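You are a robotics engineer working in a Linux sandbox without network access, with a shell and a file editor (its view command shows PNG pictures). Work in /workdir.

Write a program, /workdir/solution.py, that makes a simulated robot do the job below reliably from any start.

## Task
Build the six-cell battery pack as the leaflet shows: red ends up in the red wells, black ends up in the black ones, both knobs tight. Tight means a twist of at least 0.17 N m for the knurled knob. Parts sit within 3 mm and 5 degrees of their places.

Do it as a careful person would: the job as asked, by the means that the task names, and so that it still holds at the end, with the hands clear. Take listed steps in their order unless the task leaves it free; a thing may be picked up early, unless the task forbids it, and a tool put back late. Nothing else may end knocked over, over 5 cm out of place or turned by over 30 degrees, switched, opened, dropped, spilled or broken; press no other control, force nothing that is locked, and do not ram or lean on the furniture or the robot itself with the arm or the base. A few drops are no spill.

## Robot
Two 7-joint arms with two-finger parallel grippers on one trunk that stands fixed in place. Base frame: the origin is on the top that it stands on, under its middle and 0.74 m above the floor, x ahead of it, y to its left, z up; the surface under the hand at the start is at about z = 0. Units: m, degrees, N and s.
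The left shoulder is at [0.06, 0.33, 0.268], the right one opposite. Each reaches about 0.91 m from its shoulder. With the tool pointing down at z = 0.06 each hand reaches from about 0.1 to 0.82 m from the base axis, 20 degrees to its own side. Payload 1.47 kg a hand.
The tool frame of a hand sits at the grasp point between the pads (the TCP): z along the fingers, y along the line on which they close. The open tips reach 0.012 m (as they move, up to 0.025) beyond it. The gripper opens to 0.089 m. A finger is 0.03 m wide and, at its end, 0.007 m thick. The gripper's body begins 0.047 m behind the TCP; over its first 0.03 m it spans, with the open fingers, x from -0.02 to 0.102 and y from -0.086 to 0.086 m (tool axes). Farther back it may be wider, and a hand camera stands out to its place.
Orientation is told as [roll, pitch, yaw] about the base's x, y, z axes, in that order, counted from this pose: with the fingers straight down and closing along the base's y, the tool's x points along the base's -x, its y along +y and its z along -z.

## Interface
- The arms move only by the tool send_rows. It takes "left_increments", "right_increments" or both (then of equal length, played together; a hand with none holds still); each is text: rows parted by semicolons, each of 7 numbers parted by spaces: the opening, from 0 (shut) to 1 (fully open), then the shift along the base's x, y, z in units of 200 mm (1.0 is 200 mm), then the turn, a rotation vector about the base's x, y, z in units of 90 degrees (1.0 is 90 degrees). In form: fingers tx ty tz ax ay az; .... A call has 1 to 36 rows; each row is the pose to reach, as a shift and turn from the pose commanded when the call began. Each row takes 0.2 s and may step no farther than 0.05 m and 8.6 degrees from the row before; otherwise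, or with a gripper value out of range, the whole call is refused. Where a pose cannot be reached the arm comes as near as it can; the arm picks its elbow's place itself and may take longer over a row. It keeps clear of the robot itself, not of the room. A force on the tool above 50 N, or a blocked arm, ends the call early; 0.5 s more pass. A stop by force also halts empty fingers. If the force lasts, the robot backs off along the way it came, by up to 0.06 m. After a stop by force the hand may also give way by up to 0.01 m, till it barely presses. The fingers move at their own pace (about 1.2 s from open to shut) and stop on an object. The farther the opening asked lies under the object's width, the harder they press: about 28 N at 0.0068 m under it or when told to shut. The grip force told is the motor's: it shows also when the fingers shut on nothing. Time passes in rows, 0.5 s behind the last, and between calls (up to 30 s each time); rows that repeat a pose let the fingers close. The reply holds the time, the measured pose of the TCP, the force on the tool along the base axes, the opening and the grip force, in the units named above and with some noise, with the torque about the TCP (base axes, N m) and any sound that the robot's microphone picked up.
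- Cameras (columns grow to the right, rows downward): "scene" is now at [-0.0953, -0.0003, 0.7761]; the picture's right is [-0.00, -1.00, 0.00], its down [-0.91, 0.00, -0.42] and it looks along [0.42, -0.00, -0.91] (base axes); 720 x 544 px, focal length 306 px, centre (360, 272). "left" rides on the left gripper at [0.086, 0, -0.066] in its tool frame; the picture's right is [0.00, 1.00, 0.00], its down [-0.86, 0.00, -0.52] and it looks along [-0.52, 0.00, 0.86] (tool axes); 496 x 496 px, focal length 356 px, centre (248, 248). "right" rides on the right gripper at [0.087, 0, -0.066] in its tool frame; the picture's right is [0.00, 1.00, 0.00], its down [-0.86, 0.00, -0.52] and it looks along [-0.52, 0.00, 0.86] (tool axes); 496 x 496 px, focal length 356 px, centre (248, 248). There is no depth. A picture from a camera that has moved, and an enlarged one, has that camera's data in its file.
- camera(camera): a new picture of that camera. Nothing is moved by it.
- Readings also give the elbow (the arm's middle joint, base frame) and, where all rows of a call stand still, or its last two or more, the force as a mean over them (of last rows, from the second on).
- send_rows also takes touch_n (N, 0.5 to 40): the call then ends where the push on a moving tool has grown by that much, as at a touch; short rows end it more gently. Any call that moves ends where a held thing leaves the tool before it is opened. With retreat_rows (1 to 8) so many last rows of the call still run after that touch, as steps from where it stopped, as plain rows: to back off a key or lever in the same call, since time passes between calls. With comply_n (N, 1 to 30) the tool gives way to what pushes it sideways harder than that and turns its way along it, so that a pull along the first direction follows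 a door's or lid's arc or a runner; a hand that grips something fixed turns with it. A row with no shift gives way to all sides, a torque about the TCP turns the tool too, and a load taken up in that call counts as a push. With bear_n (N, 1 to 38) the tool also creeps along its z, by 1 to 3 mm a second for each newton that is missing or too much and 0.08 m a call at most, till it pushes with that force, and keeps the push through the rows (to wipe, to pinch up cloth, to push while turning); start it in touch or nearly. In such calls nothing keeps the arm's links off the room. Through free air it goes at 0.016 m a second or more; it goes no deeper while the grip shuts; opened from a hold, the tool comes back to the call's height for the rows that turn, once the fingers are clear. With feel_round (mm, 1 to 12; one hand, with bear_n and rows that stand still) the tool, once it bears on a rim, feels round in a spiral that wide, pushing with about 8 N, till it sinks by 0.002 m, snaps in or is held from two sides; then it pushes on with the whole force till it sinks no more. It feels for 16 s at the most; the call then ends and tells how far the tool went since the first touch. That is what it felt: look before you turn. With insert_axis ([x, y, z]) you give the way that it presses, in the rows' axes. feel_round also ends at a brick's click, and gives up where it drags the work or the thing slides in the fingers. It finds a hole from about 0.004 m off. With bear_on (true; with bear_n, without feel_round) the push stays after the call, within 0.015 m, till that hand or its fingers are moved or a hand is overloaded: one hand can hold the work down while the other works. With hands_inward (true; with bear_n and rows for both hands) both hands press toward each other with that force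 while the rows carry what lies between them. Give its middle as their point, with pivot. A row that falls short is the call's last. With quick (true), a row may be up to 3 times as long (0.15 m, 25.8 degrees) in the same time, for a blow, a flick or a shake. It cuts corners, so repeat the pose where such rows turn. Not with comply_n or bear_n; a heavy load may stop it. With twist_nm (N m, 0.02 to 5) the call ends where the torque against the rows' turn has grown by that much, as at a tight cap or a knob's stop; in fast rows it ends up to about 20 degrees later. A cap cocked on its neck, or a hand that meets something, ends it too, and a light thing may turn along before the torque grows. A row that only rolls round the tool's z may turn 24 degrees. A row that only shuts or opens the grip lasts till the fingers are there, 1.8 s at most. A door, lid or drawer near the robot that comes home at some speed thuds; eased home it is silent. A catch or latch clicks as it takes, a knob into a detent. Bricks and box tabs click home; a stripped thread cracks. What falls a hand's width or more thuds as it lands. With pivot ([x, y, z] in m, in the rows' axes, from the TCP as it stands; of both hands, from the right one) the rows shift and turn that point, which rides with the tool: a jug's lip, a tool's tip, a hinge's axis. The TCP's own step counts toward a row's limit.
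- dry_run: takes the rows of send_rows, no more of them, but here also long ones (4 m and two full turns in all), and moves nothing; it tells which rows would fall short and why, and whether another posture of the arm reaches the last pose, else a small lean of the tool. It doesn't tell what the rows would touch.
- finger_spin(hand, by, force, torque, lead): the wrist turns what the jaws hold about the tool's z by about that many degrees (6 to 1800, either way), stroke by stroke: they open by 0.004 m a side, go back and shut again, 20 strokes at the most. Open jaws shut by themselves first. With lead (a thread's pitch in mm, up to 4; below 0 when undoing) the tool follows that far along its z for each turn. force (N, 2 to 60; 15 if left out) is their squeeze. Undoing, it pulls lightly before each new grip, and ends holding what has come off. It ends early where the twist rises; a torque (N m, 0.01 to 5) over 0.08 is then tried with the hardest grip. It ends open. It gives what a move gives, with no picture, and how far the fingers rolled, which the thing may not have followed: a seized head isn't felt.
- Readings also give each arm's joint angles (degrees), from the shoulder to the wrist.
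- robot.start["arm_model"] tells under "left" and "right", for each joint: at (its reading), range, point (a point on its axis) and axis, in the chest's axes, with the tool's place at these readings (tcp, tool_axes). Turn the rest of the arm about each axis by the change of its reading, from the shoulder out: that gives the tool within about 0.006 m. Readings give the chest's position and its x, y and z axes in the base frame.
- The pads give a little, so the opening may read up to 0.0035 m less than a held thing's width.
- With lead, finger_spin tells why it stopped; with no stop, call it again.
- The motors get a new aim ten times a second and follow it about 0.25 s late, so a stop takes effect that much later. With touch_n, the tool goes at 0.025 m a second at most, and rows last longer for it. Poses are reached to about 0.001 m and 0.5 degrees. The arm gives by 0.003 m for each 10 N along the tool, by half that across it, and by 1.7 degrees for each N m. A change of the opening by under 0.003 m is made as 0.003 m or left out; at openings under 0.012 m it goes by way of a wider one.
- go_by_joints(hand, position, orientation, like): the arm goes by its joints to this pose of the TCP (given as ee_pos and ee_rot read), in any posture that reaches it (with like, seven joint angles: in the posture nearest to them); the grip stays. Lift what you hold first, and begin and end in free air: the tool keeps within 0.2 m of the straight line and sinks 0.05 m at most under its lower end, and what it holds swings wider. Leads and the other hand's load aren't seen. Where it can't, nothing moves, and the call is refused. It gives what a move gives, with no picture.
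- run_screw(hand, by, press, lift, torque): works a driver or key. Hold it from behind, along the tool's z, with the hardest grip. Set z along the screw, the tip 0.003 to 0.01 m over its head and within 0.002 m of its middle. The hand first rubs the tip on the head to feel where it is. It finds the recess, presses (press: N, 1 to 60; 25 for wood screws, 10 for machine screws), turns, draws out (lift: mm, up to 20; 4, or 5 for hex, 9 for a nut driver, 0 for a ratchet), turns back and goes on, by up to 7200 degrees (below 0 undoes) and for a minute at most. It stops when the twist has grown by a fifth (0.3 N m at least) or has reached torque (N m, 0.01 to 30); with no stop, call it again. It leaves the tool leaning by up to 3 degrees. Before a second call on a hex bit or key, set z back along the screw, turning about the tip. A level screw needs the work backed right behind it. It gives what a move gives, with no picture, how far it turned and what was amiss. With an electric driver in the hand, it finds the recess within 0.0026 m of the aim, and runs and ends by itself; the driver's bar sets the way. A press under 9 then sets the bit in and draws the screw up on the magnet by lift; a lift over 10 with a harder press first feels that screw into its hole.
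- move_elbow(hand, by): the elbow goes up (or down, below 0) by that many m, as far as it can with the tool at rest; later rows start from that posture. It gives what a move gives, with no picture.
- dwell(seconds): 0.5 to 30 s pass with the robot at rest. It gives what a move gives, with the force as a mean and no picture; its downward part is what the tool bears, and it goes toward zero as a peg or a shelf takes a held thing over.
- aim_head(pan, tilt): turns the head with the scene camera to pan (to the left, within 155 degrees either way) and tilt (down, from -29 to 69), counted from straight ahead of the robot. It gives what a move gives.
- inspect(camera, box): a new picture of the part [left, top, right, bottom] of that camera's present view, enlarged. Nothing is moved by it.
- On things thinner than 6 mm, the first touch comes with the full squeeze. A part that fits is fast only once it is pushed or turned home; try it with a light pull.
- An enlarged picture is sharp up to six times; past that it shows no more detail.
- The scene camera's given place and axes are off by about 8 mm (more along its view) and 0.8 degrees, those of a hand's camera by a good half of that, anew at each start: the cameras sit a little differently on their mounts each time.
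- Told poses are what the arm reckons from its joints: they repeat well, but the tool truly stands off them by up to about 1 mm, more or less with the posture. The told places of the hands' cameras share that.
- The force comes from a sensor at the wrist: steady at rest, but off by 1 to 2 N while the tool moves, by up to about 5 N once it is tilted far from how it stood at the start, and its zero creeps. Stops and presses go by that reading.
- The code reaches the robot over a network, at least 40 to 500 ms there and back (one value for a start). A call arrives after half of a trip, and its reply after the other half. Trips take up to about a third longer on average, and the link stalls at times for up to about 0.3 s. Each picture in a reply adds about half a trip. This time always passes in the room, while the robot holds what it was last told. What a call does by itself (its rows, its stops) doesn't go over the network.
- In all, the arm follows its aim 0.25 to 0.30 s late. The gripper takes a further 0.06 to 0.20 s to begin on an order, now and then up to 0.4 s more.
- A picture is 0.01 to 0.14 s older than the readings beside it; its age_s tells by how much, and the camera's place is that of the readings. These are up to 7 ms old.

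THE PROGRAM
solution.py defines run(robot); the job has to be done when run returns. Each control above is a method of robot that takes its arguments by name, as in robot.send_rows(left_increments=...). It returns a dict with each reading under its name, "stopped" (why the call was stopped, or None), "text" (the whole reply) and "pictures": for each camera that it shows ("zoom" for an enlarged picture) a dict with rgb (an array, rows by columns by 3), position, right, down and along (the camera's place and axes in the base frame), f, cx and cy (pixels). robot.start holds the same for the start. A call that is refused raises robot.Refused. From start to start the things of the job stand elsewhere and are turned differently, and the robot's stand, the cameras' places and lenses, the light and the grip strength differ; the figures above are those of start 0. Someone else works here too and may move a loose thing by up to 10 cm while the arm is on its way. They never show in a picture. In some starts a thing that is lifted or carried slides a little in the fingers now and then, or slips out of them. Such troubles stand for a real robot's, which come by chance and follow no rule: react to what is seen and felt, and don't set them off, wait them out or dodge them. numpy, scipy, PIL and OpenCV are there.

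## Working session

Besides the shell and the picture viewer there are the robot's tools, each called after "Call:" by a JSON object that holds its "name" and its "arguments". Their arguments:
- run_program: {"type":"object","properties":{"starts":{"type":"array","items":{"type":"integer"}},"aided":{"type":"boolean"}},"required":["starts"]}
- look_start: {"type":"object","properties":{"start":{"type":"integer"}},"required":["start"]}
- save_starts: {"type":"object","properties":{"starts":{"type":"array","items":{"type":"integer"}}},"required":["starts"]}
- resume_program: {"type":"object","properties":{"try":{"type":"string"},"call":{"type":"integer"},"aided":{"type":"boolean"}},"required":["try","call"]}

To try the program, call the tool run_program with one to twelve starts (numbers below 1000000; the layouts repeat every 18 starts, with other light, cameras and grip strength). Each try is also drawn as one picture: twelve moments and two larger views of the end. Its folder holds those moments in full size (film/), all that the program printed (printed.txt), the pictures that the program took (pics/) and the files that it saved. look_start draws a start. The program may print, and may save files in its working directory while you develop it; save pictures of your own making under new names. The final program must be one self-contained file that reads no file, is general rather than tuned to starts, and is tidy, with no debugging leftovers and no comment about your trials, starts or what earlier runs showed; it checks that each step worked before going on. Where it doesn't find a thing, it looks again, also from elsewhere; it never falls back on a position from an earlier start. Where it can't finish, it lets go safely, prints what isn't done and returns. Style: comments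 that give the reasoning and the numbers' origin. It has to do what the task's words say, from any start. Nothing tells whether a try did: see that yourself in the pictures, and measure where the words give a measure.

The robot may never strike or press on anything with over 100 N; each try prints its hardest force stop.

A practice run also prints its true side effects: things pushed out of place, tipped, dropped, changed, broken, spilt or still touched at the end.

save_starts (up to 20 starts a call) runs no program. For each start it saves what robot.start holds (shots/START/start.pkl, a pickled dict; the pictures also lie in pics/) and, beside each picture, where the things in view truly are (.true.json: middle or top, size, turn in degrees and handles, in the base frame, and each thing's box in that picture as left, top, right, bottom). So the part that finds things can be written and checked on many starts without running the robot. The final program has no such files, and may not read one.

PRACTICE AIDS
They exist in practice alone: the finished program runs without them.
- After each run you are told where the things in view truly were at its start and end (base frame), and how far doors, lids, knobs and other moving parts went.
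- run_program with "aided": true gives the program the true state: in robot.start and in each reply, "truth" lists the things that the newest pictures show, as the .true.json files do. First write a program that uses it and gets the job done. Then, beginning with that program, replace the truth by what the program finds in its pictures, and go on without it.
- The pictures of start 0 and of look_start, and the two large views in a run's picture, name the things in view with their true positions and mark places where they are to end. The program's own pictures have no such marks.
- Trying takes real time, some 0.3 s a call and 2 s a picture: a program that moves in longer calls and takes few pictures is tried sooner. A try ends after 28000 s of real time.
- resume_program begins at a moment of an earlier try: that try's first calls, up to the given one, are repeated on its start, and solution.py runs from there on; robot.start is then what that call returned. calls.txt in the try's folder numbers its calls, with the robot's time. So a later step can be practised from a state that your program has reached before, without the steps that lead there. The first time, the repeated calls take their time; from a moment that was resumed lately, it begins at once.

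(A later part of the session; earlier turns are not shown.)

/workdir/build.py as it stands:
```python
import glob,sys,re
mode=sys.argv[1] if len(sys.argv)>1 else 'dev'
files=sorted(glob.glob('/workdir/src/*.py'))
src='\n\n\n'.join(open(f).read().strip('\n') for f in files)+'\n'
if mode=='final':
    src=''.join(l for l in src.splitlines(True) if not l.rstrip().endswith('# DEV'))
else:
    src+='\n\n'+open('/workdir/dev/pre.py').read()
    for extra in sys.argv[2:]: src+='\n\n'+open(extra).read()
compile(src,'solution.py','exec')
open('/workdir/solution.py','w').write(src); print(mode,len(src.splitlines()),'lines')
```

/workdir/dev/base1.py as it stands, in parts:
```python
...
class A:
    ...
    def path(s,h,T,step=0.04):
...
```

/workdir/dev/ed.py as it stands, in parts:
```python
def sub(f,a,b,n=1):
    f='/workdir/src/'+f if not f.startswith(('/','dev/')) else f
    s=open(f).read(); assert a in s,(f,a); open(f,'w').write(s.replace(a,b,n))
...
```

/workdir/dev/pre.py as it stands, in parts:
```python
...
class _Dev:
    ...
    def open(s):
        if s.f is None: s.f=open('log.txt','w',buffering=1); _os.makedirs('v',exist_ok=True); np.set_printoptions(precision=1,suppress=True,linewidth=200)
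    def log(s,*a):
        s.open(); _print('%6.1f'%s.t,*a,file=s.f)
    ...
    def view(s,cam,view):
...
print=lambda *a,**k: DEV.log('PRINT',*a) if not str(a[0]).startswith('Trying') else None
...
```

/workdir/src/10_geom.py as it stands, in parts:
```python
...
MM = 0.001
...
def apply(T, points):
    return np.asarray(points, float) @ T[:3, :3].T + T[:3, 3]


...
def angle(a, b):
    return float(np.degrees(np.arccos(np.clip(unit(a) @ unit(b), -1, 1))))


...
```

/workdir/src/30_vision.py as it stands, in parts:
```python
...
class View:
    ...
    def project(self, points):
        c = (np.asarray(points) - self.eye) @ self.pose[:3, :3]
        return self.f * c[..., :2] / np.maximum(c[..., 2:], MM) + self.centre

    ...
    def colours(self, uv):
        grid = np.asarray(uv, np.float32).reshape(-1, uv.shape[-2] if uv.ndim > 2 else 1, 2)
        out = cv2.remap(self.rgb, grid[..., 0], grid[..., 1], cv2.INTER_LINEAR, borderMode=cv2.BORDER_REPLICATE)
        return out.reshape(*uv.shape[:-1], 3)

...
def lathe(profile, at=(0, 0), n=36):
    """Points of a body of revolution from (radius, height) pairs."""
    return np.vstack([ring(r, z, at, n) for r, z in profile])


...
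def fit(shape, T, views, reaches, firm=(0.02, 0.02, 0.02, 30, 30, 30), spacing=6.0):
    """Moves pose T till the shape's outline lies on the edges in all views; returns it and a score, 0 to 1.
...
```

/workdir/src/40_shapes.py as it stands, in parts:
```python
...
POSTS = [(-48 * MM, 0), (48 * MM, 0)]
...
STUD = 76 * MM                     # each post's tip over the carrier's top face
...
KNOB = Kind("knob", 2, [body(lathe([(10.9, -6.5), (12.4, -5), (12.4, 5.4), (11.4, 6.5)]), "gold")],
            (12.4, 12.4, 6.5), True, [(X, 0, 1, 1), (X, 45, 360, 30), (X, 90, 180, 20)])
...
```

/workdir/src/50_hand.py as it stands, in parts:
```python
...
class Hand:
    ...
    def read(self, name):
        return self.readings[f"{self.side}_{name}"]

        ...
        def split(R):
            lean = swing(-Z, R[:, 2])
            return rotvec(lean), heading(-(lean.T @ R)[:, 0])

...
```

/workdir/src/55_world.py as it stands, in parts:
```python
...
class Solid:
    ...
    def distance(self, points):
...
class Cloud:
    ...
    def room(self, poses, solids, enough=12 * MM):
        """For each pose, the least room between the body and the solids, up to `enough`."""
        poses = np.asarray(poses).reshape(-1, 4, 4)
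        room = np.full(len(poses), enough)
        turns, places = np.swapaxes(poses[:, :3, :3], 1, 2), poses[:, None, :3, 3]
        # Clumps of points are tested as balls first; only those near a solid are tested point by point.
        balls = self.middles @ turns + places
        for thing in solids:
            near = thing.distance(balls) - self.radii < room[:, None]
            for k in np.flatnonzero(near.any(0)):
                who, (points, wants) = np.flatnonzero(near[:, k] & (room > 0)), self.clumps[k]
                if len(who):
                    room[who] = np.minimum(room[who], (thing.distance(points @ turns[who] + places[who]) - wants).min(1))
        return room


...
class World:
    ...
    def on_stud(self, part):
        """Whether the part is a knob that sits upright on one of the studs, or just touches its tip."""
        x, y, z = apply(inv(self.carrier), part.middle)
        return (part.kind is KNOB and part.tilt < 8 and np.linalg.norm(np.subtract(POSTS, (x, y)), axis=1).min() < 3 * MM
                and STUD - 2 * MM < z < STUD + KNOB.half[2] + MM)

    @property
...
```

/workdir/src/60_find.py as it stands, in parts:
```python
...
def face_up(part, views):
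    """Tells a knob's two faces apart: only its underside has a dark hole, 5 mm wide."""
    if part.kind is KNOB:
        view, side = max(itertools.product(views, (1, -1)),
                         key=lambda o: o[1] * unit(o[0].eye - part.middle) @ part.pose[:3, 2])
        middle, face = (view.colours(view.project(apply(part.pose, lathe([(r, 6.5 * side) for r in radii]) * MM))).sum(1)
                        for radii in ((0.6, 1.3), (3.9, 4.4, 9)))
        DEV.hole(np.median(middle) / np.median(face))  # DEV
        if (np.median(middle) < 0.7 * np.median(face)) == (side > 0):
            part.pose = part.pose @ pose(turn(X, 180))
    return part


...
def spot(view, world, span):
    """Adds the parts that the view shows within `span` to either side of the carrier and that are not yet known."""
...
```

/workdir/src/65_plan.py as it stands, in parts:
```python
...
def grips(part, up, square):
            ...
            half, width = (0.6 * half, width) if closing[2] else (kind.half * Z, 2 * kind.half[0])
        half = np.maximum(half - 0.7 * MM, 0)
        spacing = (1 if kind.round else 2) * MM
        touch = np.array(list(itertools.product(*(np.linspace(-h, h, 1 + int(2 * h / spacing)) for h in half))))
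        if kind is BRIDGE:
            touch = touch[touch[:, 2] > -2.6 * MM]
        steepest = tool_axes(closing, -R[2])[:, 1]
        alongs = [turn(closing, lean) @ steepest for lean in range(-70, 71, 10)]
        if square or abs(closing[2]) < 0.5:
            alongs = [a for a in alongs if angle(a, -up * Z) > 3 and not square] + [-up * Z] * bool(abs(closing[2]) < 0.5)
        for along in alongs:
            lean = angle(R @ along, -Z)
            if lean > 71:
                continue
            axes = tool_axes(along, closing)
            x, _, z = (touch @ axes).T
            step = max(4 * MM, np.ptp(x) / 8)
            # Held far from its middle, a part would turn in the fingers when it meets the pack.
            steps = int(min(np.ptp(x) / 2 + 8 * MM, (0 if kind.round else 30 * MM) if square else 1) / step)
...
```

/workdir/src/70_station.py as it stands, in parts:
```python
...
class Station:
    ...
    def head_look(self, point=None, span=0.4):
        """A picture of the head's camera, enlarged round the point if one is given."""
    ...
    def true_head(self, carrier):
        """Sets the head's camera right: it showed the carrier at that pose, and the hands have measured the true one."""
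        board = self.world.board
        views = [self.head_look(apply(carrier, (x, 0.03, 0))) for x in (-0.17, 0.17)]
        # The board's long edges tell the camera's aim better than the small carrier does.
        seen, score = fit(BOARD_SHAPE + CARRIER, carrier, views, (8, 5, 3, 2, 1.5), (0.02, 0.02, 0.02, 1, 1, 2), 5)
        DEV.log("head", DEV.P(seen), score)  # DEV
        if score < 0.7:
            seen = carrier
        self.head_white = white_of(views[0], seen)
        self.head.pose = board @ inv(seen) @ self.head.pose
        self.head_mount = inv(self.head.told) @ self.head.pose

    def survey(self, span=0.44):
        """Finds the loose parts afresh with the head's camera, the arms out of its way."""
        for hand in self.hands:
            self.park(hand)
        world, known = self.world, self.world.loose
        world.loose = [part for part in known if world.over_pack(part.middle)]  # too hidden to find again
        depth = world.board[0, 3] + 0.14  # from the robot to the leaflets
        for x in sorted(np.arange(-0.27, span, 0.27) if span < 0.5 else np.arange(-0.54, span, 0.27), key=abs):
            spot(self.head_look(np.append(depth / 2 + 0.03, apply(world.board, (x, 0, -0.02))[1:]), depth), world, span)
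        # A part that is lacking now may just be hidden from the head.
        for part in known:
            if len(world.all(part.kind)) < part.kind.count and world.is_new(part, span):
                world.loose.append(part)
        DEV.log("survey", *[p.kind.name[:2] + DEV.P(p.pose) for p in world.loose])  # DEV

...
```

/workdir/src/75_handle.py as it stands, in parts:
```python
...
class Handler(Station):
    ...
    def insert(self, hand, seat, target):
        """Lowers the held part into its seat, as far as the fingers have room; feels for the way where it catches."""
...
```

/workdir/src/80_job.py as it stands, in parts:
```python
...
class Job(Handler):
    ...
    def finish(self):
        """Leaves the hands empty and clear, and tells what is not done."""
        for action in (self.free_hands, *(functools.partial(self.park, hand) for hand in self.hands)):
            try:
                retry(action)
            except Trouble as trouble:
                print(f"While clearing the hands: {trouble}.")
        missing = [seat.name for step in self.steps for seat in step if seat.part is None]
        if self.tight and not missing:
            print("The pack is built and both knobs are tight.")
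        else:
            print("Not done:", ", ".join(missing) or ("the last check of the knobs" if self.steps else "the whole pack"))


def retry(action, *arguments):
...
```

```bash
cd /workdir; grep -v "^.......    \.[0-9]* " runs/035_start76/log.txt | cut -c1-200 | tail -n +7; cd dev; export OMP_NUM_THREADS=1; python3 mkresume.py 025_start86 877; cd ..; python3 build.py dev dev/x_resume.py; grep -n "^ *[0-9.]*    \.87[5-9] " runs/025_start86/log.txt | cut -c1-150; sed -n 875,879p runs/025_start86/calls.txt
```

```text
2201.6 hole 1.00
2201.6 hole 0.99
2201.6 survey co(299.1 -131.2 21.8|y-90.2 t0.0) gr(397.2 15.8 38.5|y89.6 t90.0) br(272.8 -227.9 18.0|y5.8 t0.0) br(233.1 -5.9 18.3|y92.4 t0.0) kn(264.5 156.4 18.6|y-0.2 t0.0) kn(334.6 124.7 18.7|y0.6 
2233.7 examined grid (398.5 18.9 39.1|y-90.0 t90.0) 0.89 was (397.2 15.8 38.5|y89.6 t90.0)
2255.7 STAGE grid r c8.7 w14 gap6 at[-0.  0. 38.] lean+0/+0 yaw89 -> (368 -205 t56) lean+0/-33 yaw29
2266.5 confirm d[ 0.2 -0.6 -0.2] r[ 0. -0. -0.] 0.95
2274.4 held d[-0.3  0.   0.1] r[ 0.1  0.4 -0. ] 0.88 | loose d[-0.4  0.   0.3] r[ 0.1  0.6 -0. ] 0.89
2283.4 held d[-0.2  0.   0.1] r[ 0.1  0.1 -0. ] 0.81 | loose d[-0.3  0.   0.9] r[ 0.2 -0.9  0. ] 0.92
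2289.3 set down at d[ 1.3 -0.6 -0.3] r[-0.2 -0.1 -0. ]
2306.2 examined grid (380.5 -224.0 18.7|y29.1 t0.0) 0.98 was (378.5 -221.9 18.7|y-150.0 t0.0)
2306.2 DIRECT grid r c4.1 w54 gap6 at[ 0.  0. 20.] lean+0/+0 yaw29 -> (318 19 t0) lean+0/+0 yaw89
2315.0 confirm d[-0.4 -0.1 -0.1] r[ 0. -0.  0.] 0.96
2323.4 held d[ 0.2 -0.  -0.2] r[0.1 0.  0. ] 0.84 | loose d[ 0.2 -0.  -0.2] r[0.1 0.  0. ] 0.85
2329.6 held d[-0.1  0.   0.1] r[ 0. -0. -0.] 0.86 | loose d[-0.1  0.   0.1] r[ 0. -0. -0.] 0.86
2329.6 carrier d[1.2 3.  0. ] r[-0.  0.  0.] 0.98
2331.9 miss [-0.4 -0.7] d[-0.5 -0.7 41.2] r[ 0.1 -0.2  0.3]
2342.3 peck (0, 0, 0) short 0 left 0.1 d[  0.    0.1 -41.1] r[-0.1  0.  -0. ]
2345.8 confirm d[ 0.9  2.2 -0.2] r[-0.1  0.   0.2] 0.93
2345.8 DONE the grid (-2.2 0.9 44.3|y-179.8 t0.1)
2354.9 review the grid (-2.8 1.0 44.7|y-179.7 t0.0) 0.95
2364.1 examined grid (319.5 21.8 82.5|y90.0 t0.0) 0.93 was (319.5 21.9 82.7|y89.9 t0.0)
2376.9 DIRECT grid l c3.4 w54 gap6 at[0. 0. 9.] lean+0/+0 yaw-90 -> (318 19 t0) lean+0/+0 yaw-90
2386.4 confirm d[-2.  -1.8 -0.8] r[-0.   0.  -0.3] 0.94
2394.7 held d[-0.2 -0.  -0.1] r[0.  0.  0.2] 0.83 | loose d[-0.2 -0.  -0.1] r[0.  0.  0.3] 0.83
2398.2 held d[ 0. -0. -0.] r[0. 0. 0.] 0.80 | loose d[ 0. -0. -0.] r[0. 0. 0.] 0.80
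2398.2 carrier d[-0.7  0.8 -0.1] r[ 0.   0.  -0.1] 0.97
2400.2 miss [-0.4 -0.2] d[-0.3 -0.2 41.7] r[-0.   0.1 -0. ]
2409.6 peck (0, 0, 0) short 0 left 5.0 d[  0.2  -0.3 -36.7] r[0. 0. 0.]
2411.1 press [0.2 0.2 0.1] [ -3. -10.   0.]
2413.3 peck (0, 0, 0) short 0 left -0.6 d[ -0.2  -0.2 -42.3] r[0. 0. 0.]
2417.0 confirm d[-1.   0.9 -1. ] r[-0.   0.1 -0. ] 0.94
2417.0 DONE the grid (-0.9 -1.0 43.5|y180.0 t0.1)
2456.0 review the grid (-0.3 -1.7 43.5|y179.9 t0.3) 0.93
2467.2 PRINT Not done: bridge 1, bridge 2, bridge 3, the cover, knob 1, knob 2
2467.2 END cpu 15 real 501
dev 2427 lines
875 1530.0 s send_rows
876 1532.1 s send_rows
877 1532.1 s inspect
878 1538.8 s send_rows
879 1541.5 s send_rows
```

Call:
{"name": "resume_program", "arguments": {"try": "025_start86", "call": 877, "aided": true}}

```text
start 86: the program ran to its end; ended at 1728 s after 118 calls; force stops 0; side effects: none; picture: runs/036_start86/film.png
truly, at the start (base frame, m): round cell middle [0.187, 0.258, 0.047], turned -69.0 degrees; round cell middle [0.207, 0.118, 0.047], turned -132.0 degrees; round cell middle [0.285, 0.165, 0.047], turned 10.0 degrees; round cell middle [0.355, 0.26, 0.047], turned 60.0 degrees; round cell middle [0.355, 0.2, 0.047], turned 110.0 degrees; round cell middle [0.388, 0.07, 0.047], turned 176.0 degrees; cell grid middle [0.355, -0.13, 0.019], turned -90.0 degrees; contact bridge middle [0.389, -0.235, 0.018], turned 146.0 degrees; contact bridge middle [0.307, -0.291, 0.016], turned 5.0 degrees; contact bridge middle [0.318, -0.229, 0.018], turned 83.0 degrees; pack cover middle [0.25, -0.13, 0.025], turned -90.0 degrees; knurled knob middle [0.194, -0.004, 0.019], turned 146.0 degrees; knurled knob middle [0.188, 0.051, 0.019], turned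 32.0 degrees; pack leaflet middle [0.549, -0.035, 0.133], turned -94.0 degrees; pack kit board middle [0.3, 0.02, 0.017], turned -90.0 degrees; cell carrier middle [0.27, 0.027, 0.063], turned -90.0 degrees
truly, at the end (base frame, m): round cell middle [0.258, -0.004, 0.051], turned -153.0 degrees; round cell middle [0.258, 0.045, 0.051], turned 138.0 degrees; round cell middle [0.258, 0.02, 0.051], turned -75.0 degrees; cell grid middle [0.27, 0.021, 0.083], turned -90.0 degrees; pack cover middle [0.271, 0.021, 0.104], turned -90.0 degrees; knurled knob middle [0.194, -0.004, 0.019], turned 146.0 degrees; knurled knob middle [0.188, 0.051, 0.019], turned 32.0 degrees; motor jig middle [0.28, -0.75, 0.043], turned -90.0 degrees; yellow plug middle [0.282, 0.77, 0.006], turned -180.0 degrees; red plug middle [0.242, 0.709, 0.007], turned -180.0 degrees; ball bearing middle [0.245, -0.61, 0.023], turned -90.0 degrees; blue plug middle [0.362, 0.698, 0.008], turned -180.0 degrees; brass spacer middle [0.34, -0.61, 0.024], turned -90.0 degrees; axle collar middle [0.245, -0.895, 0.022], turned -90.0 degrees; stator parts board middle [0.3, -0.56, 0.017], turned -90.0 degrees; green plug middle [0.202, 0.89, 0.006], turned -180.0 degrees
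```

```bash
cd /workdir; python3 - <<'EOF'
import glob,re,numpy as np
for f in sorted(glob.glob('runs/02[35]_*/log.txt')):
    t=open(f).read()
    c=np.array([[float(x) for x in m.split()] for m in re.findall(r' carrier d\[([^\]]*)\]',t)])
    r=np.array([[float(x) for x in m] for m in re.findall(r' review the (?:grid|cover) \((\S+) (\S+) ',t)])
    if len(c): print(f[5:16],'carrier max %.1f'%np.hypot(c[:,0],c[:,1]).max(),'last',c[-3:,:2].round(1).tolist(),'review',np.hypot(*r.T).round(1) if len(r) else '')
EOF
```

```text
023_start45 carrier max 1.0 last [[-0.2, 0.4], [0.1, 0.2], [-0.2, 0.2]] review [0.2 0.1]
023_start64 carrier max 0.8 last [[-0.4, 0.3], [0.0, 0.3], [-0.8, -0.2]] review [0.5 0.4]
023_start65 carrier max 1.1 last [[-0.1, 0.3], [0.1, 0.1], [-0.2, 0.0]] review [0.7 0.5]
023_start68 carrier max 1.2 last [[0.2, 0.6], [0.4, 0.6], [0.1, 0.3]] review [0.4 0.3]
023_start69 carrier max 0.9 last [[0.1, 0.0], [-0.3, 0.2], [-0.5, 0.6]] review [0.1 0.4]
023_start70 carrier max 0.7 last [[0.5, 0.3], [0.2, 0.4], [-0.3, 0.6]] review [0.4 0.3]
023_start71 carrier max 1.3 last [[0.2, 0.5], [-0.0, 0.4], [-0.6, 0.5]] review [0.4 0.6]
023_start72 carrier max 2.3 last [[1.0, 0.0], [0.4, 0.1], [0.6, -0.1]] review 
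023_start73 carrier max 0.8 last [[0.2, 0.5], [-0.1, 0.3], [-0.3, 0.1]] review [0.4 0.6]
023_start74 carrier max 0.7 last [[0.0, 0.0], [-0.1, 0.7], [0.2, 0.5]] review [0.6 1.1]
023_start76 carrier max 0.4 last [[0.3, 0.0], [-0.2, 0.3], [0.0, 0.2]] review 
023_start81 carrier max 0.5 last [[-0.0, 0.4], [-0.1, 0.2], [-0.3, -0.2]] review [0.2 0.3]
025_start72 carrier max 0.5 last [[-0.4, -0.0], [-0.4, 0.3]] review 
025_start74 carrier max 1.2 last [[-0.2, 1.2], [-0.2, -0.6], [-0.2, -0.5]] review [0.1 0.4]
025_start76 carrier max 0.8 last [[-0.2, 0.4], [-0.2, 0.3], [0.2, 0.8]] review 
025_start77 carrier max 0.6 last [[-0.2, 0.2], [-0.0, 0.2], [-0.4, 0.0]] review [0.3 0.3]
025_start78 carrier max 0.6 last [[0.0, 0.1], [0.1, 0.2], [-0.0, 0.4]] review [0.2 0.7]
025_start79 carrier max 0.5 last [[-0.1, 0.4], [0.3, 0.4], [-0.3, -0.0]] review [0.3 0.4]
025_start80 carrier max 0.4 last [[-0.2, -0.1], [0.3, -0.1], [0.0, 0.0]] review [0.1 0.7]
025_start82 carrier max 0.8 last [[-0.2, -0.4], [0.2, -0.6], [-0.3, 0.1]] review [0.9 1.1]
025_start83 carrier max 0.5 last [[0.1, -0.0], [0.2, -0.1], [-0.4, 0.3]] review [0.6 0.6]
025_start84 carrier max 0.6 last [[-0.1, 0.6], [0.1, -0.3], [-0.4, 0.5]] review [0.4 0.6]
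025_start85 carrier max 0.9 last [[-0.3, 0.8], [-0.1, 0.3], [0.0, 0.3]] review [0.4 0.6]
025_start86 carrier max 1.0 last [[-0.2, 0.4], [0.3, 1.0], [0.0, 0.0]] review [0.1]
```

```bash
cd /workdir; grep -v "^.......    \.[0-9]* " runs/036_start86/log.txt | cut -c1-200 | tail -n +11
```

```text
1538.9 hole 1.00
1538.9 hole 1.00
1538.9 survey co(331.0 -119.0 17.2|y60.4 t180.0) kn(194.5 -3.4 18.7|y1.4 t0.0) kn(188.3 51.9 18.9|y1.8 t0.0)
1553.8 examined cover (330.8 -120.4 16.8|y60.7 t180.0) 1.00 was (331.0 -119.0 17.2|y60.4 t180.0)
1553.8 STAGE cover r c27.0 w53 gap6 at[ 0.  0. 42.] lean+59/+0 yaw60 -> (330 -251 t59) lean-60/+0 yaw90
1562.4 TROUBLE the right arm did not get freely to a pose
1572.5 hole 1.01
1572.5 hole 1.01
1572.5 survey co(330.9 -119.0 17.3|y60.4 t180.0) kn(194.5 -3.3 18.7|y0.9 t0.0) kn(188.3 51.8 18.9|y3.6 t0.0)
1587.0 examined cover (330.7 -120.6 16.5|y60.7 t180.0) 1.00 was (330.9 -119.0 17.3|y60.4 t180.0)
1596.2 STAGE cover l c19.4 w53 gap3 at[19.  0. 58.] lean+49/+0 yaw-119 -> (330 -251 t59) lean-70/+0 yaw89
1608.3 confirm d[1.  1.6 0.2] r[-0.   0.  -0.1] 0.91
1614.8 held d[0.2 0.1 0.1] r[-0.1 -0.1  0. ] 0.86 | loose d[0.3 0.1 0.2] r[-0.1 -0.2  0. ] 0.86
1629.6 held d[-0.2  0.   0.5] r[-0.  -0.1  0. ] 0.90 | loose d[-0.5  0.   0.8] r[-0.   0.4  0. ] 0.90
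1634.4 set down at d[ 0.1 -0.3 -0.5] r[-0.2 -0.  -0. ]
1664.3 examined cover (329.7 -217.4 17.3|y-89.8 t0.0) 0.99 was (330.7 -219.8 16.6|y90.0 t0.0)
1664.3 DIRECT cover r c4.5 w53 gap6 at[ 0.  0. 22.] lean+0/+0 yaw90 -> (270 20 t0) lean+0/+0 yaw89
1675.5 confirm d[ 0.  -0.2 -0.1] r[0. 0. 0.] 0.99
1681.8 held d[ 0.2 -0.   0.1] r[ 0.1  0.1 -0.1] 0.91 | loose d[ 0.2 -0.   0.1] r[ 0.1  0.2 -0.1] 0.91
1687.3 held d[-0.1 -0.   0.1] r[ 0. -0. -0.] 0.87 | loose d[-0.1 -0.   0.2] r[ 0.1 -0.  -0. ] 0.87
1687.3 carrier d[-0.5 -0.3 -0. ] r[-0.   0.   0.2] 0.55
1688.8 miss [-0.2 -0.1] d[-0.  -0.1 18.5] r[ 0.1  0.3 -0.1]
1690.4 peck (0, 0, 0) short 0 left 15.9 d[ 0.1 -0.2 -2.6] r[-0.  -0.1  0. ]
1691.8 press [-0.1 -1.  -0.4] [-4. 12. -1.]
1695.7 peck (0, 0, 0) short 0 left 0.3 d[  0.4  -0.6 -18.2] r[ 0.1 -0.1  0. ]
1698.6 confirm d[-0.1 -1.   0.4] r[0.3 0.2 0.1] 0.84
1698.6 DONE the cover (1.0 -0.1 65.9|y0.1 t0.4)
1719.0 review the cover (0.8 -0.1 66.2|y0.1 t0.4) 0.78
1727.7 PRINT Not done: knob 1, knob 2
1727.7 END cpu 12 real 1318
```

```bash
cd /workdir; cat src/20_chain.py src/30_vision.py src/45_calib.py
```

```text
# ---------------------------------------------------------------- arm kinematics

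class Chain:
    """One arm's joints, from robot.start["arm_model"]; used to judge poses before they are tried."""

    def __init__(self, model, chest):
        self.at = np.array(model["at"], float)
        self.range = np.array(model["range"], float)
        self.points = apply(chest, model["point"])
        self.axes = unit(np.array(model["axis"]) @ chest[:3, :3].T)
        axes = Rotation.from_matrix(np.array(model["tool_axes"]).T).as_matrix()
        self.tool = chest @ pose(axes, model["tcp"])
        self.shoulder = self.points[0]
        self.sense = np.sign(self.axes[0, 2])  # the left arm counts its roll joints the other way

    def forward(self, q):
        """For n sets of joint angles: the tool's axes and place, and each joint's point and axis."""
        n = len(q)
        R, t = np.tile(np.eye(3), (n, 1, 1)), np.zeros((n, 3))
        points, axes = np.zeros((n, 7, 3)), np.zeros((n, 7, 3))
        for j, (p, w) in enumerate(zip(self.points, self.axes)):
            points[:, j], axes[:, j] = R @ p + t, R @ w
            K = np.cross(np.eye(3), w)
            a = np.radians(q[:, j] - self.at[j])[:, None, None]
            R = R @ (np.eye(3) + np.sin(a) * K + (1 - np.cos(a)) * K @ K)
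            t = points[:, j] - R @ p
        return R @ self.tool[:3, :3], R @ self.tool[:3, 3] + t, points, axes

    def solve(self, poses):
        """Elbow-up joint angles (joint 3 at zero) for the poses, and the room left to the first six joints' limits."""
        poses = np.asarray(poses).reshape(-1, 4, 4)
        goal_R, goal_p = poses[:, :3, :3], poses[:, :3, 3]
        out = goal_p - 0.25 * goal_R[:, :, 2] - self.shoulder
        q = np.tile([0.0, -10, 0, 125, 0, 65, 0], (len(poses), 1))
        q[:, 0] = self.sense * np.degrees(np.arctan2(out[:, 1], out[:, 0]))
        R, _, _, axes = self.forward(q)
        twist = Rotation.from_matrix(np.swapaxes(R, 1, 2) @ goal_R).as_quat()
        sign = np.sign(np.einsum("ni,ni->n", axes[:, 6], R[:, :, 2]))
        q[:, 6] = wrap(sign * 2 * np.degrees(np.arctan2(twist[:, 2], twist[:, 3])))
        free = [0, 1, 3, 4, 5, 6]
        for _ in range(24):
            R, p, points, axes = self.forward(q)
            spin = Rotation.from_matrix(goal_R @ np.swapaxes(R, 1, 2)).as_rotvec()
            error = np.hstack([goal_p - p, 0.3 * spin])
            if np.abs(error).max() < 2e-4:
                break
            J = np.concatenate([np.cross(axes, p[:, None] - points), 0.3 * axes], 2)[:, free]
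            step = np.linalg.solve(J @ np.swapaxes(J, 1, 2) + 2e-4 * np.eye(6), J @ error[:, :, None])[:, :, 0]
            q[:, free] += np.degrees(step / np.maximum(1, np.abs(step).max(1, keepdims=True) / 0.4))
        q[:, 6] = wrap(q[:, 6])
        room = np.minimum(q - self.range[:, 0], self.range[:, 1] - q)[:, :6].min(1)
        room[np.abs(error).max(1) > 2 * MM] = -180
        return q, room

    def wind(self, last_joint):
        """How far the wrist can still turn the tool clockwise about its z."""
        return self.range[6, 1] - np.sign(self.axes[6] @ self.tool[:3, 2]) * last_joint

    def forearm(self, q):
        """Points along the middle of the forearm and the wrist, for n sets of joint angles."""
        R, p, points, _ = self.forward(q)
        elbow, wrist, flange = points[:, 3], points[:, 5], p - 0.25 * R[:, :, 2]
        return np.stack([(elbow + wrist) / 2, (elbow + 3 * wrist) / 4, wrist, (wrist + flange) / 2, flange], 1)


# ---------------------------------------------------------------- fitting shapes to pictures

def _chroma(plus, minus):
    return lambda c: (c[..., plus] - c[..., minus]) / (c.sum(-1) + 30)


def _glare(c):
    return np.clip((c[..., :2].min(-1) - 225) / 25, 0, 1)


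# Colour measures that hardly change with shading, and the least step in each that counts as an edge.
TINTS = {
    "red": (_chroma(0, 1), 0.05),
    "teal": (_chroma(1, 0), 0.05),
    "blue": (_chroma(2, 0), 0.04),
    "gold": (lambda c: np.maximum(_chroma(1, 2)(c), 0.25 * _glare(c)), 0.02),  # brass may mirror a lamp
    "light": (lambda c: np.sqrt(c.sum(-1) / 765), 0.025),
    "dark": (lambda c: -np.sqrt(c.sum(-1) / 765), 0.025),
}


def hues(rgb):
    """Logarithms of red over green, blue over green, and brightness."""
    r, g, b = np.moveaxis(rgb + 4, -1, 0)
    return np.stack([np.log(r / g), np.log(b / g), np.log(r + g + b)], -1)


class View:
    """A picture with its camera. The told pose is off by `mount` (in its own axes) and by its arm's `bias`."""

    def __init__(self, picture, mount=np.eye(4), bias=np.zeros(3), white=np.zeros(2)):
        self.white = white
        self.rgb = np.ascontiguousarray(picture["rgb"][..., :3], np.float32)
        axes = np.column_stack([picture["right"], picture["down"], picture["along"]])
        self.told = pose(Rotation.from_matrix(axes).as_matrix(), picture["position"] + bias)
        self.pose = self.told @ mount
        self.tool = None  # the hand's pose, for a hand's camera
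        self.f = float(picture["f"])
        self.centre = np.array([picture["cx"], picture["cy"]]) - 0.5  # array indices count pixel middles
        self.size = np.array(self.rgb.shape[1::-1])
        self.fingers, self.held, self.blockers = [], [], []  # what may hide a thing: (piece, its pose, a margin) each

    @property
    def eye(self):
        return self.pose[:3, 3]

    def seen_from_tool(self):
        """The same picture, with all places counted in the axes of its hand's tool."""
        view, back = copy.copy(self), inv(self.tool)
        view.pose, view.down = back @ self.pose, -self.tool[2, :3]
        view.fingers = [(piece, back @ at, grow) for piece, at, grow in self.fingers]
        return view

    def project(self, points):
        c = (np.asarray(points) - self.eye) @ self.pose[:3, :3]
        return self.f * c[..., :2] / np.maximum(c[..., 2:], MM) + self.centre

    def ray(self, uv):
        uv = (np.asarray(uv, float) - self.centre) / self.f
        return np.concatenate([uv, np.ones_like(uv[..., :1])], -1) @ self.pose[:3, :3].T

    def on_level(self, uv, z):
        d = self.ray(uv)
        return self.eye + d * (z - self.eye[2]) / d[..., 2:]

    def inside(self, uv, margin=0):
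        return ((uv >= margin) & (uv <= self.size - 1 - margin)).all(-1)

    def sees(self, points):
        """Which of the points lie behind none of the fingers and blockers."""
        seen = np.ones(len(points), bool)
        for piece, at, grow in self.fingers + self.blockers:
            back = inv(at)
            seen &= ~piece.hides(apply(back, self.eye), apply(back, points), grow)
        return seen

    def colours(self, uv):
        grid = np.asarray(uv, np.float32).reshape(-1, uv.shape[-2] if uv.ndim > 2 else 1, 2)
        out = cv2.remap(self.rgb, grid[..., 0], grid[..., 1], cv2.INTER_LINEAR, borderMode=cv2.BORDER_REPLICATE)
        return out.reshape(*uv.shape[:-1], 3)

    def per_mm(self, point):
        """Pixels for each millimetre at that point."""
        return self.f * MM / max(np.linalg.norm(point - self.eye), 0.02)

    def paints(self):
        """Which pixels have each of the parts' colours. The bounds lie between the colours measured on them."""
        r, b, light = np.moveaxis(hues(cv2.GaussianBlur(self.rgb, (0, 0), 0.8)) - [*self.white, 0], -1, 0)
        light -= np.percentile(light, 75)
        gold = (r > -0.05) & (r < 0.42) & (b < -0.46)
        glares = cv2.connectedComponents((_glare(self.rgb) > 0.4).astype(np.uint8))[1]
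        beside = cv2.dilate(gold.astype(np.uint8), np.ones((5, 5), np.uint8)) > 0
        gold |= np.isin(glares, glares[beside]) & (glares > 0)
        return {"red": r > 0.42, "teal": (r < -0.17) & (b < 0.27), "blue": b > 0.3, "gold": gold,
                "dark": (np.abs(r - 0.03) < 0.22) & (b < 0.3) & (light < -0.3 + 1.2 * np.minimum(b, 0))}


class Piece:
    """A convex body, or a flat mark that faces one way, that stands out by one of the TINTS."""

    def __init__(self, points, tint=None, facing=None, solid=None):
        self.points = np.asarray(points, float)
        self.tint, self.facing = tint, facing
        self.planes = None
        if facing is None if solid is None else solid:
            planes = ConvexHull(self.points).equations
            self.planes = planes[np.unique(planes.round(5), axis=0, return_index=True)[1]]
        self.middle = self.points.mean(0)
        self.radius = np.linalg.norm(self.points - self.middle, axis=1).max()

    def crossing(self, eye, rays, grow):
        """At what share of each ray from the eye it enters and leaves the body, grown by so much (its own axes)."""
        rate = rays @ self.planes[:, :3].T
        t = (grow - self.planes[:, :3] @ eye - self.planes[:, 3]) / np.where(np.abs(rate) < 1e-12, 1e-12, rate)
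        return np.where(rate < 0, t, 0).max(1), np.where(rate >= 0, t, 1).min(1)

    def hides(self, eye, points, grow):
        """Which of the points the body hides from the eye."""
        near = np.linalg.norm(np.cross(unit(points - eye), self.middle - eye), axis=1) < self.radius + grow
        if near.any():
            enter, leave = self.crossing(eye, points[near] - eye, grow)
            near[near] = enter < np.minimum(leave, 1)
        return near


def ring(radius, z, at=(0, 0), n=36):
    a = np.arange(n) * 2 * np.pi / n
    return np.column_stack([at[0] + radius * np.cos(a), at[1] + radius * np.sin(a), np.full(n, z)])


def lathe(profile, at=(0, 0), n=36):
    """Points of a body of revolution from (radius, height) pairs."""
    return np.vstack([ring(r, z, at, n) for r, z in profile])


def slab(half_x, half_y, heights, corner=0.0):
    """Points of a rectangle with rounded corners, at each of the heights."""
    arc = ring(corner, 0, n=24)[:7 if corner else 1, :2] + [half_x - corner, half_y - corner]
    outline = np.vstack([arc * s for s in itertools.product((1, -1), repeat=2)])
    return np.vstack([np.column_stack([outline, np.full(len(outline), z)]) for z in heights])


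def block(low, high):
    return np.array(list(itertools.product(*zip(low, high))), float)


def outline(shape, T, view, spacing):
    """Visible outline points of the shape at pose T: own coordinates, outward normals in the picture, piece."""
    eye = apply(inv(T), view.eye)
    found = []
    for k, piece in enumerate(shape):
        if piece.tint is None or piece.facing is not None and unit(eye - piece.middle) @ piece.facing < 0.2:
            continue
        uv = view.project(apply(T, piece.points))
        a = cv2.convexHull(uv.astype(np.float32), returnPoints=False)[:, 0]
        b = np.roll(a, -1)
        side = uv[b] - uv[a]
        length = np.linalg.norm(side, axis=1) + 1e-9
        ends = np.cumsum(length)
        n = int(np.clip(ends[-1] / spacing, 8, 120))
        s = (np.arange(n) + 0.5) * ends[-1] / n
        i = np.searchsorted(ends, s)
        back = ((ends[i] - s) / length[i])[:, None]
        points = piece.points[a[i]] * back + piece.points[b[i]] * (1 - back)
        found.append((points, side[i, ::-1] * [1, -1] / length[i, None], np.full(n, k)))
    if not found:
        return np.zeros((0, 3)), np.zeros((0, 2)), np.zeros(0, int)
    points, normals, owner = (np.concatenate(v) for v in zip(*found))
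    world = apply(T, points)
    seen = view.inside(view.project(world), 3) & view.sees(world)
    tints = np.array([str(piece.tint) if piece.facing is None else "" for piece in shape])[owner]
    for k, piece in enumerate(shape):
        if piece.planes is not None:
            # Against a body of the same tint a body's outline does not show, even if that piece lies behind it.
            depth = np.where(tints == piece.tint, 3.0, 1.0)[:, None]
            seen &= (owner == k) | ~piece.hides(eye, eye + (points - eye) * depth, -0.15 * MM)
    return points[seen], normals[seen], owner[seen]


def edges(shape, T, view, reach, spacing=6.0):
    """Looks across the outline, within `reach` pixels, for the step out of each piece's tint.

    Returns the outline points, their normals, where the edge was found, and a weight (0: no edge).
    """
    points, normals, owner = outline(shape, T, view, spacing)
    uv = view.project(apply(T, points))
    if not len(points):
        return points, normals, uv, np.zeros(0)
    stride = max(0.7, reach / 14)
    half = int(np.ceil(reach / stride)) + 3
    offsets = np.arange(-half, half + 1) * stride
    line = uv[:, None] + offsets[:, None] * normals[:, None]
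    along = normals[:, None, ::-1] * [1, -1] * min(1.5, spacing / 3)
    colours = sum(view.colours(line + k * along) for k in (-1, 0, 1)) / 3
    step = np.zeros((len(points), len(offsets) - 4))
    tints = np.array([str(piece.tint) for piece in shape])[owner]
    for name in set(tints):
        measure, least = TINTS[name]
        v = measure(colours[tints == name])
        step[tints == name] = (v[:, :-4] + v[:, 1:-3] - v[:, 3:-1] - v[:, 4:]) / (2 * least)
    offsets = offsets[2:-2]
    mid = step[:, 1:-1]
    peak = (mid >= step[:, :-2]) & (mid > step[:, 2:]) & (mid > 1)
    merit = np.where(peak, np.sqrt(np.abs(mid)) * np.exp(-0.8 * (offsets[1:-1] / reach) ** 2), 0)
    rows, best = np.arange(len(points)), merit.argmax(1) + 1
    low, top, high = (step[rows, best + k] for k in (-1, 0, 1))
    fine = np.clip(0.5 * (low - high) / np.minimum(low - 2 * top + high, -1e-6), -1, 1)
    weight = np.where(merit.max(1) > 0, np.clip(top / 3, 0, 1), 0)
    return points, normals, uv + (offsets[best] + fine * stride)[:, None] * normals, weight


def slopes(view, world, normals):
    """How far each point's image moves along its normal, per metre that the point moves."""
    c = (world - view.eye) @ view.pose[:3, :3]
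    d = np.column_stack([normals, -(normals * c[:, :2]).sum(1) / c[:, 2]])
    return (view.f / c[:, 2:] * d) @ view.pose[:3, :3].T


def robust(miss, scale):
    return 1 / (1 + (miss / scale) ** 2) ** 2


def fit(shape, T, views, reaches, firm=(0.02, 0.02, 0.02, 30, 30, 30), spacing=6.0):
    """Moves pose T till the shape's outline lies on the edges in all views; returns it and a score, 0 to 1.

    `reaches` are the search widths in mm, one for each round. `firm` tells how well T is known
    beforehand: along (m) and about (degrees) the base axes. The arm's reckoning differs by some tenths of a
    millimetre between postures; each of several views may slide by that much, lest it be taken for a lean.
    """
    start, n = T, len(views)
    slides = np.zeros((n, 3))
    hold = 1 / np.concatenate([firm[:3], np.radians(firm[3:]), np.full(3 * n, 0.4 * MM if n > 1 else 1e-6)]) ** 2
    score = 0.0
    for reach in reaches:
        scales = [view.per_mm(T[:3, 3]) for view in views]
        sets = [edges(shape, shifted(T, slide), view, max(2.5, reach * s), spacing)
                for view, slide, s in zip(views, slides, scales)]
        if sum((weight > 0).sum() for *_, weight in sets) < 8:
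            return T, 0.0
        for tight in (0.7, 0.4, 0.25):
            H = np.diag(hold)
            g = -hold * np.concatenate([T[:3, 3] - start[:3, 3], rotvec(T[:3, :3] @ start[:3, :3].T), *slides])
            hits = total = 0
            for k, (view, s, (points, normals, found, weight)) in enumerate(zip(views, scales, sets)):
                world = apply(T, points) + slides[k]
                miss = ((found - view.project(world)) * normals).sum(1)
                J = np.zeros((len(points), len(hold)))
                J[:, :3] = J[:, 6 + 3 * k:9 + 3 * k] = slopes(view, world, normals)
                J[:, 3:6] = np.cross(world - T[:3, 3], J[:, :3])
                noise = max(1.0, tight * reach * s)
                w = weight * robust(miss, 1.5 * noise) / (2 * noise) ** 2
                H, g = H + (J.T * w) @ J, g + J.T @ (w * miss)
                hits += ((weight > 0) & (np.abs(miss) < max(1.2, 0.35 * s))).sum()
                total += len(points)
            step = np.linalg.solve(H, g)
            T, slides, score = nudged(T, step[:6]), slides + step[6:].reshape(n, 3), hits / max(total, 1)
    return T, score
# ---------------------------------------------------------------- finding the kit, truing the cameras

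LEVEL = (0.02, 0.02, 0.02, 0.3, 0.3, 10)  # for fit(): a thing known to lie level


def find_board(view):
    """The kit's axes, roughly: the board is the one wooden rectangle of its size on the table."""
    step = 4 * MM
    xs, ys = np.arange(0.06, 0.66, step), np.arange(-0.7, 0.7, step)
    level = np.stack(np.meshgrid(xs, ys, [BOARD], indexing="ij"), -1)[:, :, 0]
    uv = view.project(level)
    colours = view.colours(uv)
    warm = _chroma(0, 2)(colours)
    wood = ((warm > np.median(warm) + 0.09) & view.inside(uv)).astype(np.float32) - 0.4
    best = (0.45, None)
    for yaw in range(-40, 41, 2):
        corners = slab(0.31, 0.12, [0])[[0, 1, 3, 2], :2] @ turn(Z, yaw - 90)[:2, :2].T / step
        half = np.ceil(np.abs(corners).max(0)).astype(int)
        stamp = cv2.fillConvexPoly(np.zeros(2 * half + 1, np.float32), (corners + half)[:, ::-1].astype(np.int32), 1)
        match = cv2.filter2D(wood, -1, stamp, borderType=cv2.BORDER_CONSTANT) / (0.6 * stamp.sum())
        if match.max() > best[0]:
            middle = level[np.unravel_index(match.argmax(), match.shape)]
            best = (match.max(), pose(turn(Z, yaw - 90), middle) @ pose(None, (0, -0.03, DECK - BOARD)))
    if best[1] is None:
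        return None
    T, score = fit(BOARD_SHAPE + CARRIER, best[1], [view], (20, 14, 9, 6, 4), (0.03, 0.03, 0.03, 2, 2, 5), 3)
    return T if score > 0.4 else None


def levelled(T, z):
    return pose(turn(Z, heading(T[:3, 0])), (*T[:2, 3], z))


def true_camera(mount, carrier, finger_views, carrier_views, reaches):
    """Fits a hand camera's mount, and the carrier's pose with it; returns both and a score.

    The fingers fix the camera's place on the hand; the carrier, seen from several sides, fixes its aim.
    """
    spread = np.array([5 * MM, 5 * MM, 8 * MM, *np.radians([0.5] * 3), 0.02, 0.02, 0.02, *np.radians([0.15, 0.15, 5])])
    start, score = carrier, 0.0
    for reach in reaches:
        sets = []
        for view, shape in finger_views + [(view, CARRIER) for view in carrier_views]:
            view.pose = view.told @ mount
            T = carrier if shape is CARRIER else view.tool
            scale = view.per_mm(T[:3, 3])
            sets.append((view, shape is CARRIER, scale, edges(shape, T, view, max(2.5, reach * scale))))
        for tight in (0.7, 0.4, 0.25):
            off = np.concatenate([mount[:3, 3], rotvec(mount[:3, :3]), carrier[:3, 3] - start[:3, 3],
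                                  rotvec(carrier[:3, :3] @ start[:3, :3].T)])
            H, g, hits = np.diag(1 / spread ** 2), -off / spread ** 2, []
            for view, of_carrier, scale, (points, normals, found, weight) in sets:
                view.pose = view.told @ mount
                world = apply(carrier if of_carrier else view.tool, points)
                miss = ((found - view.project(world)) * normals).sum(1)
                slope, axes = slopes(view, world, normals), view.told[:3, :3]
                J = np.hstack([-slope @ axes, -np.cross(world - view.eye, slope) @ axes,
                               slope * of_carrier, np.cross(world - carrier[:3, 3], slope) * of_carrier])
                noise = max(1.0, tight * reach * scale)
                w = weight * robust(miss, 1.5 * noise) / ((4 if of_carrier else 2) * noise) ** 2
                H, g = H + (J.T * w) @ J, g + J.T @ (w * miss)
                hits.append(((weight > 0) & (np.abs(miss) < 1.5)).sum() / max(len(miss), 1))
            step = np.linalg.solve(H, g)
            mount, carrier, score = nudged(mount, step[:6]), nudged(carrier, step[6:]), min(hits)
    return mount, carrier, score


def find_carrier(view, near, steps=1):
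    """The carrier's pose near a guess. Starts half a well apart, so many each way, keep the fit off the wrong well."""
    shifts = itertools.product(np.arange(-steps, steps + 1) * PITCH / 2, repeat=2)
    fits = [fit(CARRIER, near @ pose(None, (*s, 0)), [view], (8, 5, 3, 1.5), (0.02, 0.02, 0.02, 1, 1, 5), 9)
            for s in shifts]
    return max(fits, key=lambda f: f[1])


def white_of(view, carrier):
    """The camera's colour cast, from the bare corners of the carrier's top face."""
    corners = np.array(list(itertools.product((-50, -45, 45, 50), (-20, -15, 15, 20), [0]))) * MM
    return np.median(hues(view.colours(view.project(apply(carrier, corners)))), 0)[:2]


def red_wells(view, carrier):
    """Which wells have a red ring: those whose red over green lies above the mean of all six."""
    rings = np.array([ring(11.8 * MM, 0, well) for well in WELLS])
    redness = np.median(hues(view.colours(view.project(apply(carrier, rings))))[..., 0], 1)
    return redness > redness.mean()
```

```bash
cd /workdir; cat build.py; awk 'length>120 && !/# DEV/ {print FILENAME":"FNR": "length}' src/*.py; python3 build.py final; python3 -m pyflakes solution.py 2>&1 | head; python3 - <<'EOF'
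import ast,re,collections
src=open('/workdir/solution.py').read(); t=ast.parse(src)
names=collections.Counter(re.findall(r'[A-Za-z_]\w*',re.sub(r'""".*?"""|#.*','',src)))
for n in ast.walk(t):
    if isinstance(n,(ast.FunctionDef,ast.ClassDef)) and names[n.name]<2: print('unused',n.name)
    if isinstance(n,ast.Assign):
        for x in ast.walk(n):
            if isinstance(x,ast.Name) and isinstance(x.ctx,ast.Store) and names[x.id]<2: print('unused var',x.id,x.lineno)
            if isinstance(x,ast.Attribute) and isinstance(x.ctx,ast.Store) and names[x.attr]<2: print('unused attr',x.attr,x.lineno)
for f in ast.walk(t):
    if isinstance(f,ast.FunctionDef):
        used={x.id for x in ast.walk(f) if isinstance(x,ast.Name) and isinstance(x.ctx,ast.Load)}
        for a in f.args.args:
            if a.arg not in used and a.arg!='self': print('unused arg',f.name,a.arg)
        for x in ast.walk(f):
            if isinstance(x,ast.Name) and isinstance(x.ctx,ast.Store) and x.id not in used and x.id!='_': print('unused local',f.name,x.id)
EOF
```

```text
import glob,sys,re
mode=sys.argv[1] if len(sys.argv)>1 else 'dev'
files=sorted(glob.glob('/workdir/src/*.py'))
src='\n\n\n'.join(open(f).read().strip('\n') for f in files)+'\n'
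if mode=='final':
    src=''.join(l for l in src.splitlines(True) if not l.rstrip().endswith('# DEV'))
else:
    src+='\n\n'+open('/workdir/dev/pre.py').read()
    for extra in sys.argv[2:]: src+='\n\n'+open(extra).read()
compile(src,'solution.py','exec')
open('/workdir/solution.py','w').write(src); print(mode,len(src.splitlines()),'lines')
src/55_world.py:95: 121
src/55_world.py:189: 121
src/60_find.py:140: 121
src/65_plan.py:62: 122
src/70_station.py:170: 121
src/80_job.py:189: 121
final 2325 lines
python3.13: No module named pyflakes
unused var LEVEL 557
unused run
```

```bash
cd /workdir; cat > /tmp/e.py <<'EOF'
import sys; sys.path.insert(0,'/workdir/dev')
from ed import *
sub('45_calib.py','''LEVEL = (0.02, 0.02, 0.02, 0.3, 0.3, 10)  # for fit(): a thing known to lie level


''','')
sub('55_world.py','''                    room[who] = np.minimum(room[who], (thing.distance(points @ turns[who] + places[who]) - wants).min(1))
''','''                    gaps = thing.distance(points @ turns[who] + places[who]) - wants
                    room[who] = np.minimum(room[who], gaps.min(1))
''')
sub('55_world.py','''        return (part.kind is KNOB and part.tilt < 8 and np.linalg.norm(np.subtract(POSTS, (x, y)), axis=1).min() < 3 * MM
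                and STUD - 2 * MM < z < STUD + KNOB.half[2] + MM)
''','''        off = np.linalg.norm(np.subtract(POSTS, (x, y)), axis=1).min()
        return part.kind is KNOB and part.tilt < 8 and off < 3 * MM and STUD - 2 * MM < z < STUD + KNOB.half[2] + MM
''')
sub('60_find.py','''        middle, face = (view.colours(view.project(apply(part.pose, lathe([(r, 6.5 * side) for r in radii]) * MM))).sum(1)
                        for radii in ((0.6, 1.3), (3.9, 4.4, 9)))
''','''        circles = (lathe([(r, 6.5 * side) for r in radii]) * MM for radii in ((0.6, 1.3), (3.9, 4.4, 9)))
        middle, face = (view.colours(view.project(apply(part.pose, points))).sum(1) for points in circles)
''')
sub('65_plan.py','''        if square or abs(closing[2]) < 0.5:
            alongs = [a for a in alongs if angle(a, -up * Z) > 3 and not square] + [-up * Z] * bool(abs(closing[2]) < 0.5)
''','''        if abs(closing[2]) < 0.5:
            alongs = [a for a in alongs if angle(a, -up * Z) > 3 and not square] + [-up * Z]
        elif square:
            continue
''')
sub('70_station.py','''            spot(self.head_look(np.append(depth / 2 + 0.03, apply(world.board, (x, 0, -0.02))[1:]), depth), world, span)
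''','''            middle = np.append(depth / 2 + 0.03, apply(world.board, (x, 0, -0.02))[1:])
            spot(self.head_look(middle, depth), world, span)
''')
sub('70_station.py','''        """Sets the head's camera right: it showed the carrier at that pose, and the hands have measured the true one."""''',
'''        """Sets the head's camera right: it showed the carrier at that pose, and the hands measured the true one."""''')
sub('80_job.py','''        else:
            print("Not done:", ", ".join(missing) or ("the last check of the knobs" if self.steps else "the whole pack"))
''','''        elif self.steps:
            print("Not done:", ", ".join(missing) or "the last check of the knobs")
        else:
            print("Not done: the whole pack")
''')
s=open('/workdir/src/10_geom.py').read()
open('/workdir/src/10_geom.py','w').write('''"""Builds the six-cell battery pack: cells, grid, bridges, cover and knobs, in the leaflet's order.

The head's camera finds the kit and the loose parts. The hands' cameras, trued on their own fingers and on the
carrier, measure each part before it is taken, in the fingers, and in its seat. A part that lies the wrong way, or
where the fingers have no room, is first set down on the board or pushed clear. Parts go in by touch, and the
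wrist's torque tells when a knob is tight. After any trouble the hands are emptied and the table is looked over again.
"""

'''+s)
EOF
python3 /tmp/e.py; awk 'length>120 && !/# DEV/ {print FILENAME":"FNR": "length}' src/*.py; grep -l CRASH runs/*/log.txt | tail; cat dev/pre.py
```

```text
runs/015_start7/log.txt
runs/024_start0/log.txt
import pickle as _pickle, sys as _sys, time as _time, os as _os
_print=print
class _Dev:
    def __init__(s): s.n=0; s.f=None; s.truth=None; s.t=0; s.job=None; s.t0=_time.time()
    def open(s):
        if s.f is None: s.f=open('log.txt','w',buffering=1); _os.makedirs('v',exist_ok=True); np.set_printoptions(precision=1,suppress=True,linewidth=200)
    def log(s,*a):
        s.open(); _print('%6.1f'%s.t,*a,file=s.f)
    def call(s,hand,control,arguments,reply):
        s.n+=1
        if reply.get('truth'): s.truth=reply['truth']
        if hand.side+'_ee_pos' in reply:
            s.t=reply['time']; h=hand.side
            opts={k:v for k,v in arguments.items() if 'increments' not in k}
            rows=arguments.get(h+'_increments','').count(';')+1
            s.log('    .%d %s %s x%d'%(s.n,h[0],control,rows),opts or '',s.P(hand.pose),'op %.1f g %.0f F'%(hand.opening*1e3,hand.read('grasp_force')),hand.force,'M',np.array(hand.read('moment'))*100,'q',np.round(hand.read('joint angles')).astype(int),'e%.2f'%hand.read('elbow')[2],(reply['stopped'] or '').replace('the force on the tool changed by as much as was asked','TOUCH').split('; the commanded')[0],*[f'{k}: {v}' for k,v in reply.items() if not k.startswith(('left_','right_','left joints','right joints','chest','head','time','text','stopped','pictures','truth'))])
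        elif control=='dry_run' and 'every row' not in reply['text']: s.log('    .%d dry'%s.n,reply['text'][:300])
    def trouble(s,t):
        s.log("TROUBLE",t); s.nt=getattr(s,"nt",0)+1+4*isinstance(t,NotFound)
        if s.nt>getattr(s,"most",14): raise SystemExit
    def end(s,job): pass
    def guess(s,*a): pass
    def hole(s,r): s.log('hole %.2f'%r)
    def P(s,T):
        return '(%.1f %.1f %.1f|y%.1f t%.1f)'%(*T[:3,3]*1e3,heading(T[:3,0]),angle(T[:3,2],Z))
    def D(s,A,B):
        return 'd%s r%s'%(np.round((A[:3,3]-B[:3,3])*1e3,1),np.round(np.degrees(rotvec(A[:3,:3]@B[:3,:3].T)),1))
    def held(s,load,still,score,slid,better): s.log('held',s.D(still,load.pose),'%.2f'%score,'| loose',s.D(slid,load.pose),'%.2f'%better)
    def G(s,g,p):
        T=p.pose@g.tool; Q=g.target@g.tool
        ln=lambda T:'%+d/%+d'%(np.degrees(np.arcsin(T[2,0])),np.degrees(np.arcsin(T[2,1])))
        return '%s %s c%.1f w%d gap%d at%s lean%s yaw%d -> (%d %d t%d) lean%s yaw%d'%(p.kind.name,g.hand.side[0],g.cost,g.width/MM,(g.opening-g.width)/2/MM+.5,np.round(inv(g.tool)[:3,3]*1e3),ln(T),heading(T[:3,0]),*g.target[:2,3]/MM,angle(g.target[:3,2],Z),ln(Q),heading(Q[:3,0]))
    def view(s,cam,view):
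        s.open(); view.n=s.n
        import copy
        j=s.job; w=getattr(j,'world',None)
        d=dict(cam=cam,png=cv2.imencode('.png',view.rgb.astype(np.uint8))[1],told=view.told,pose=view.pose,tool=view.tool,f=view.f,centre=view.centre,truth=s.truth,t=s.t,white=view.white,
               load=None if cam=='scene' else [h.load and (h.load.kind.name,h.load.pose) for h in j.hands if h.side==cam][0],
               opening=None if cam=='scene' else j.readings[cam+'_opening'],
               world=w and dict(board=w.board,carrier=w.carrier,loose=[(p.kind.name,p.pose) for p in w.loose],built=[(p.kind.name,p.pose) for p in w.built]))
        _pickle.dump(d,open('v/%d.pkl'%s.n,'wb')); s.log('    .%d view %s'%(s.n,cam))
DEV=_Dev()

print=lambda *a,**k: DEV.log('PRINT',*a) if not str(a[0]).startswith('Trying') else None
_run=run
def run(robot):
    try: _run(robot)
    except SystemExit: DEV.log('ABORT')
    except Exception:
        import traceback; DEV.log('CRASH',traceback.format_exc())
    DEV.log('END cpu %.0f real %.0f'%(_time.process_time(),_time.time()-DEV.t0))
```

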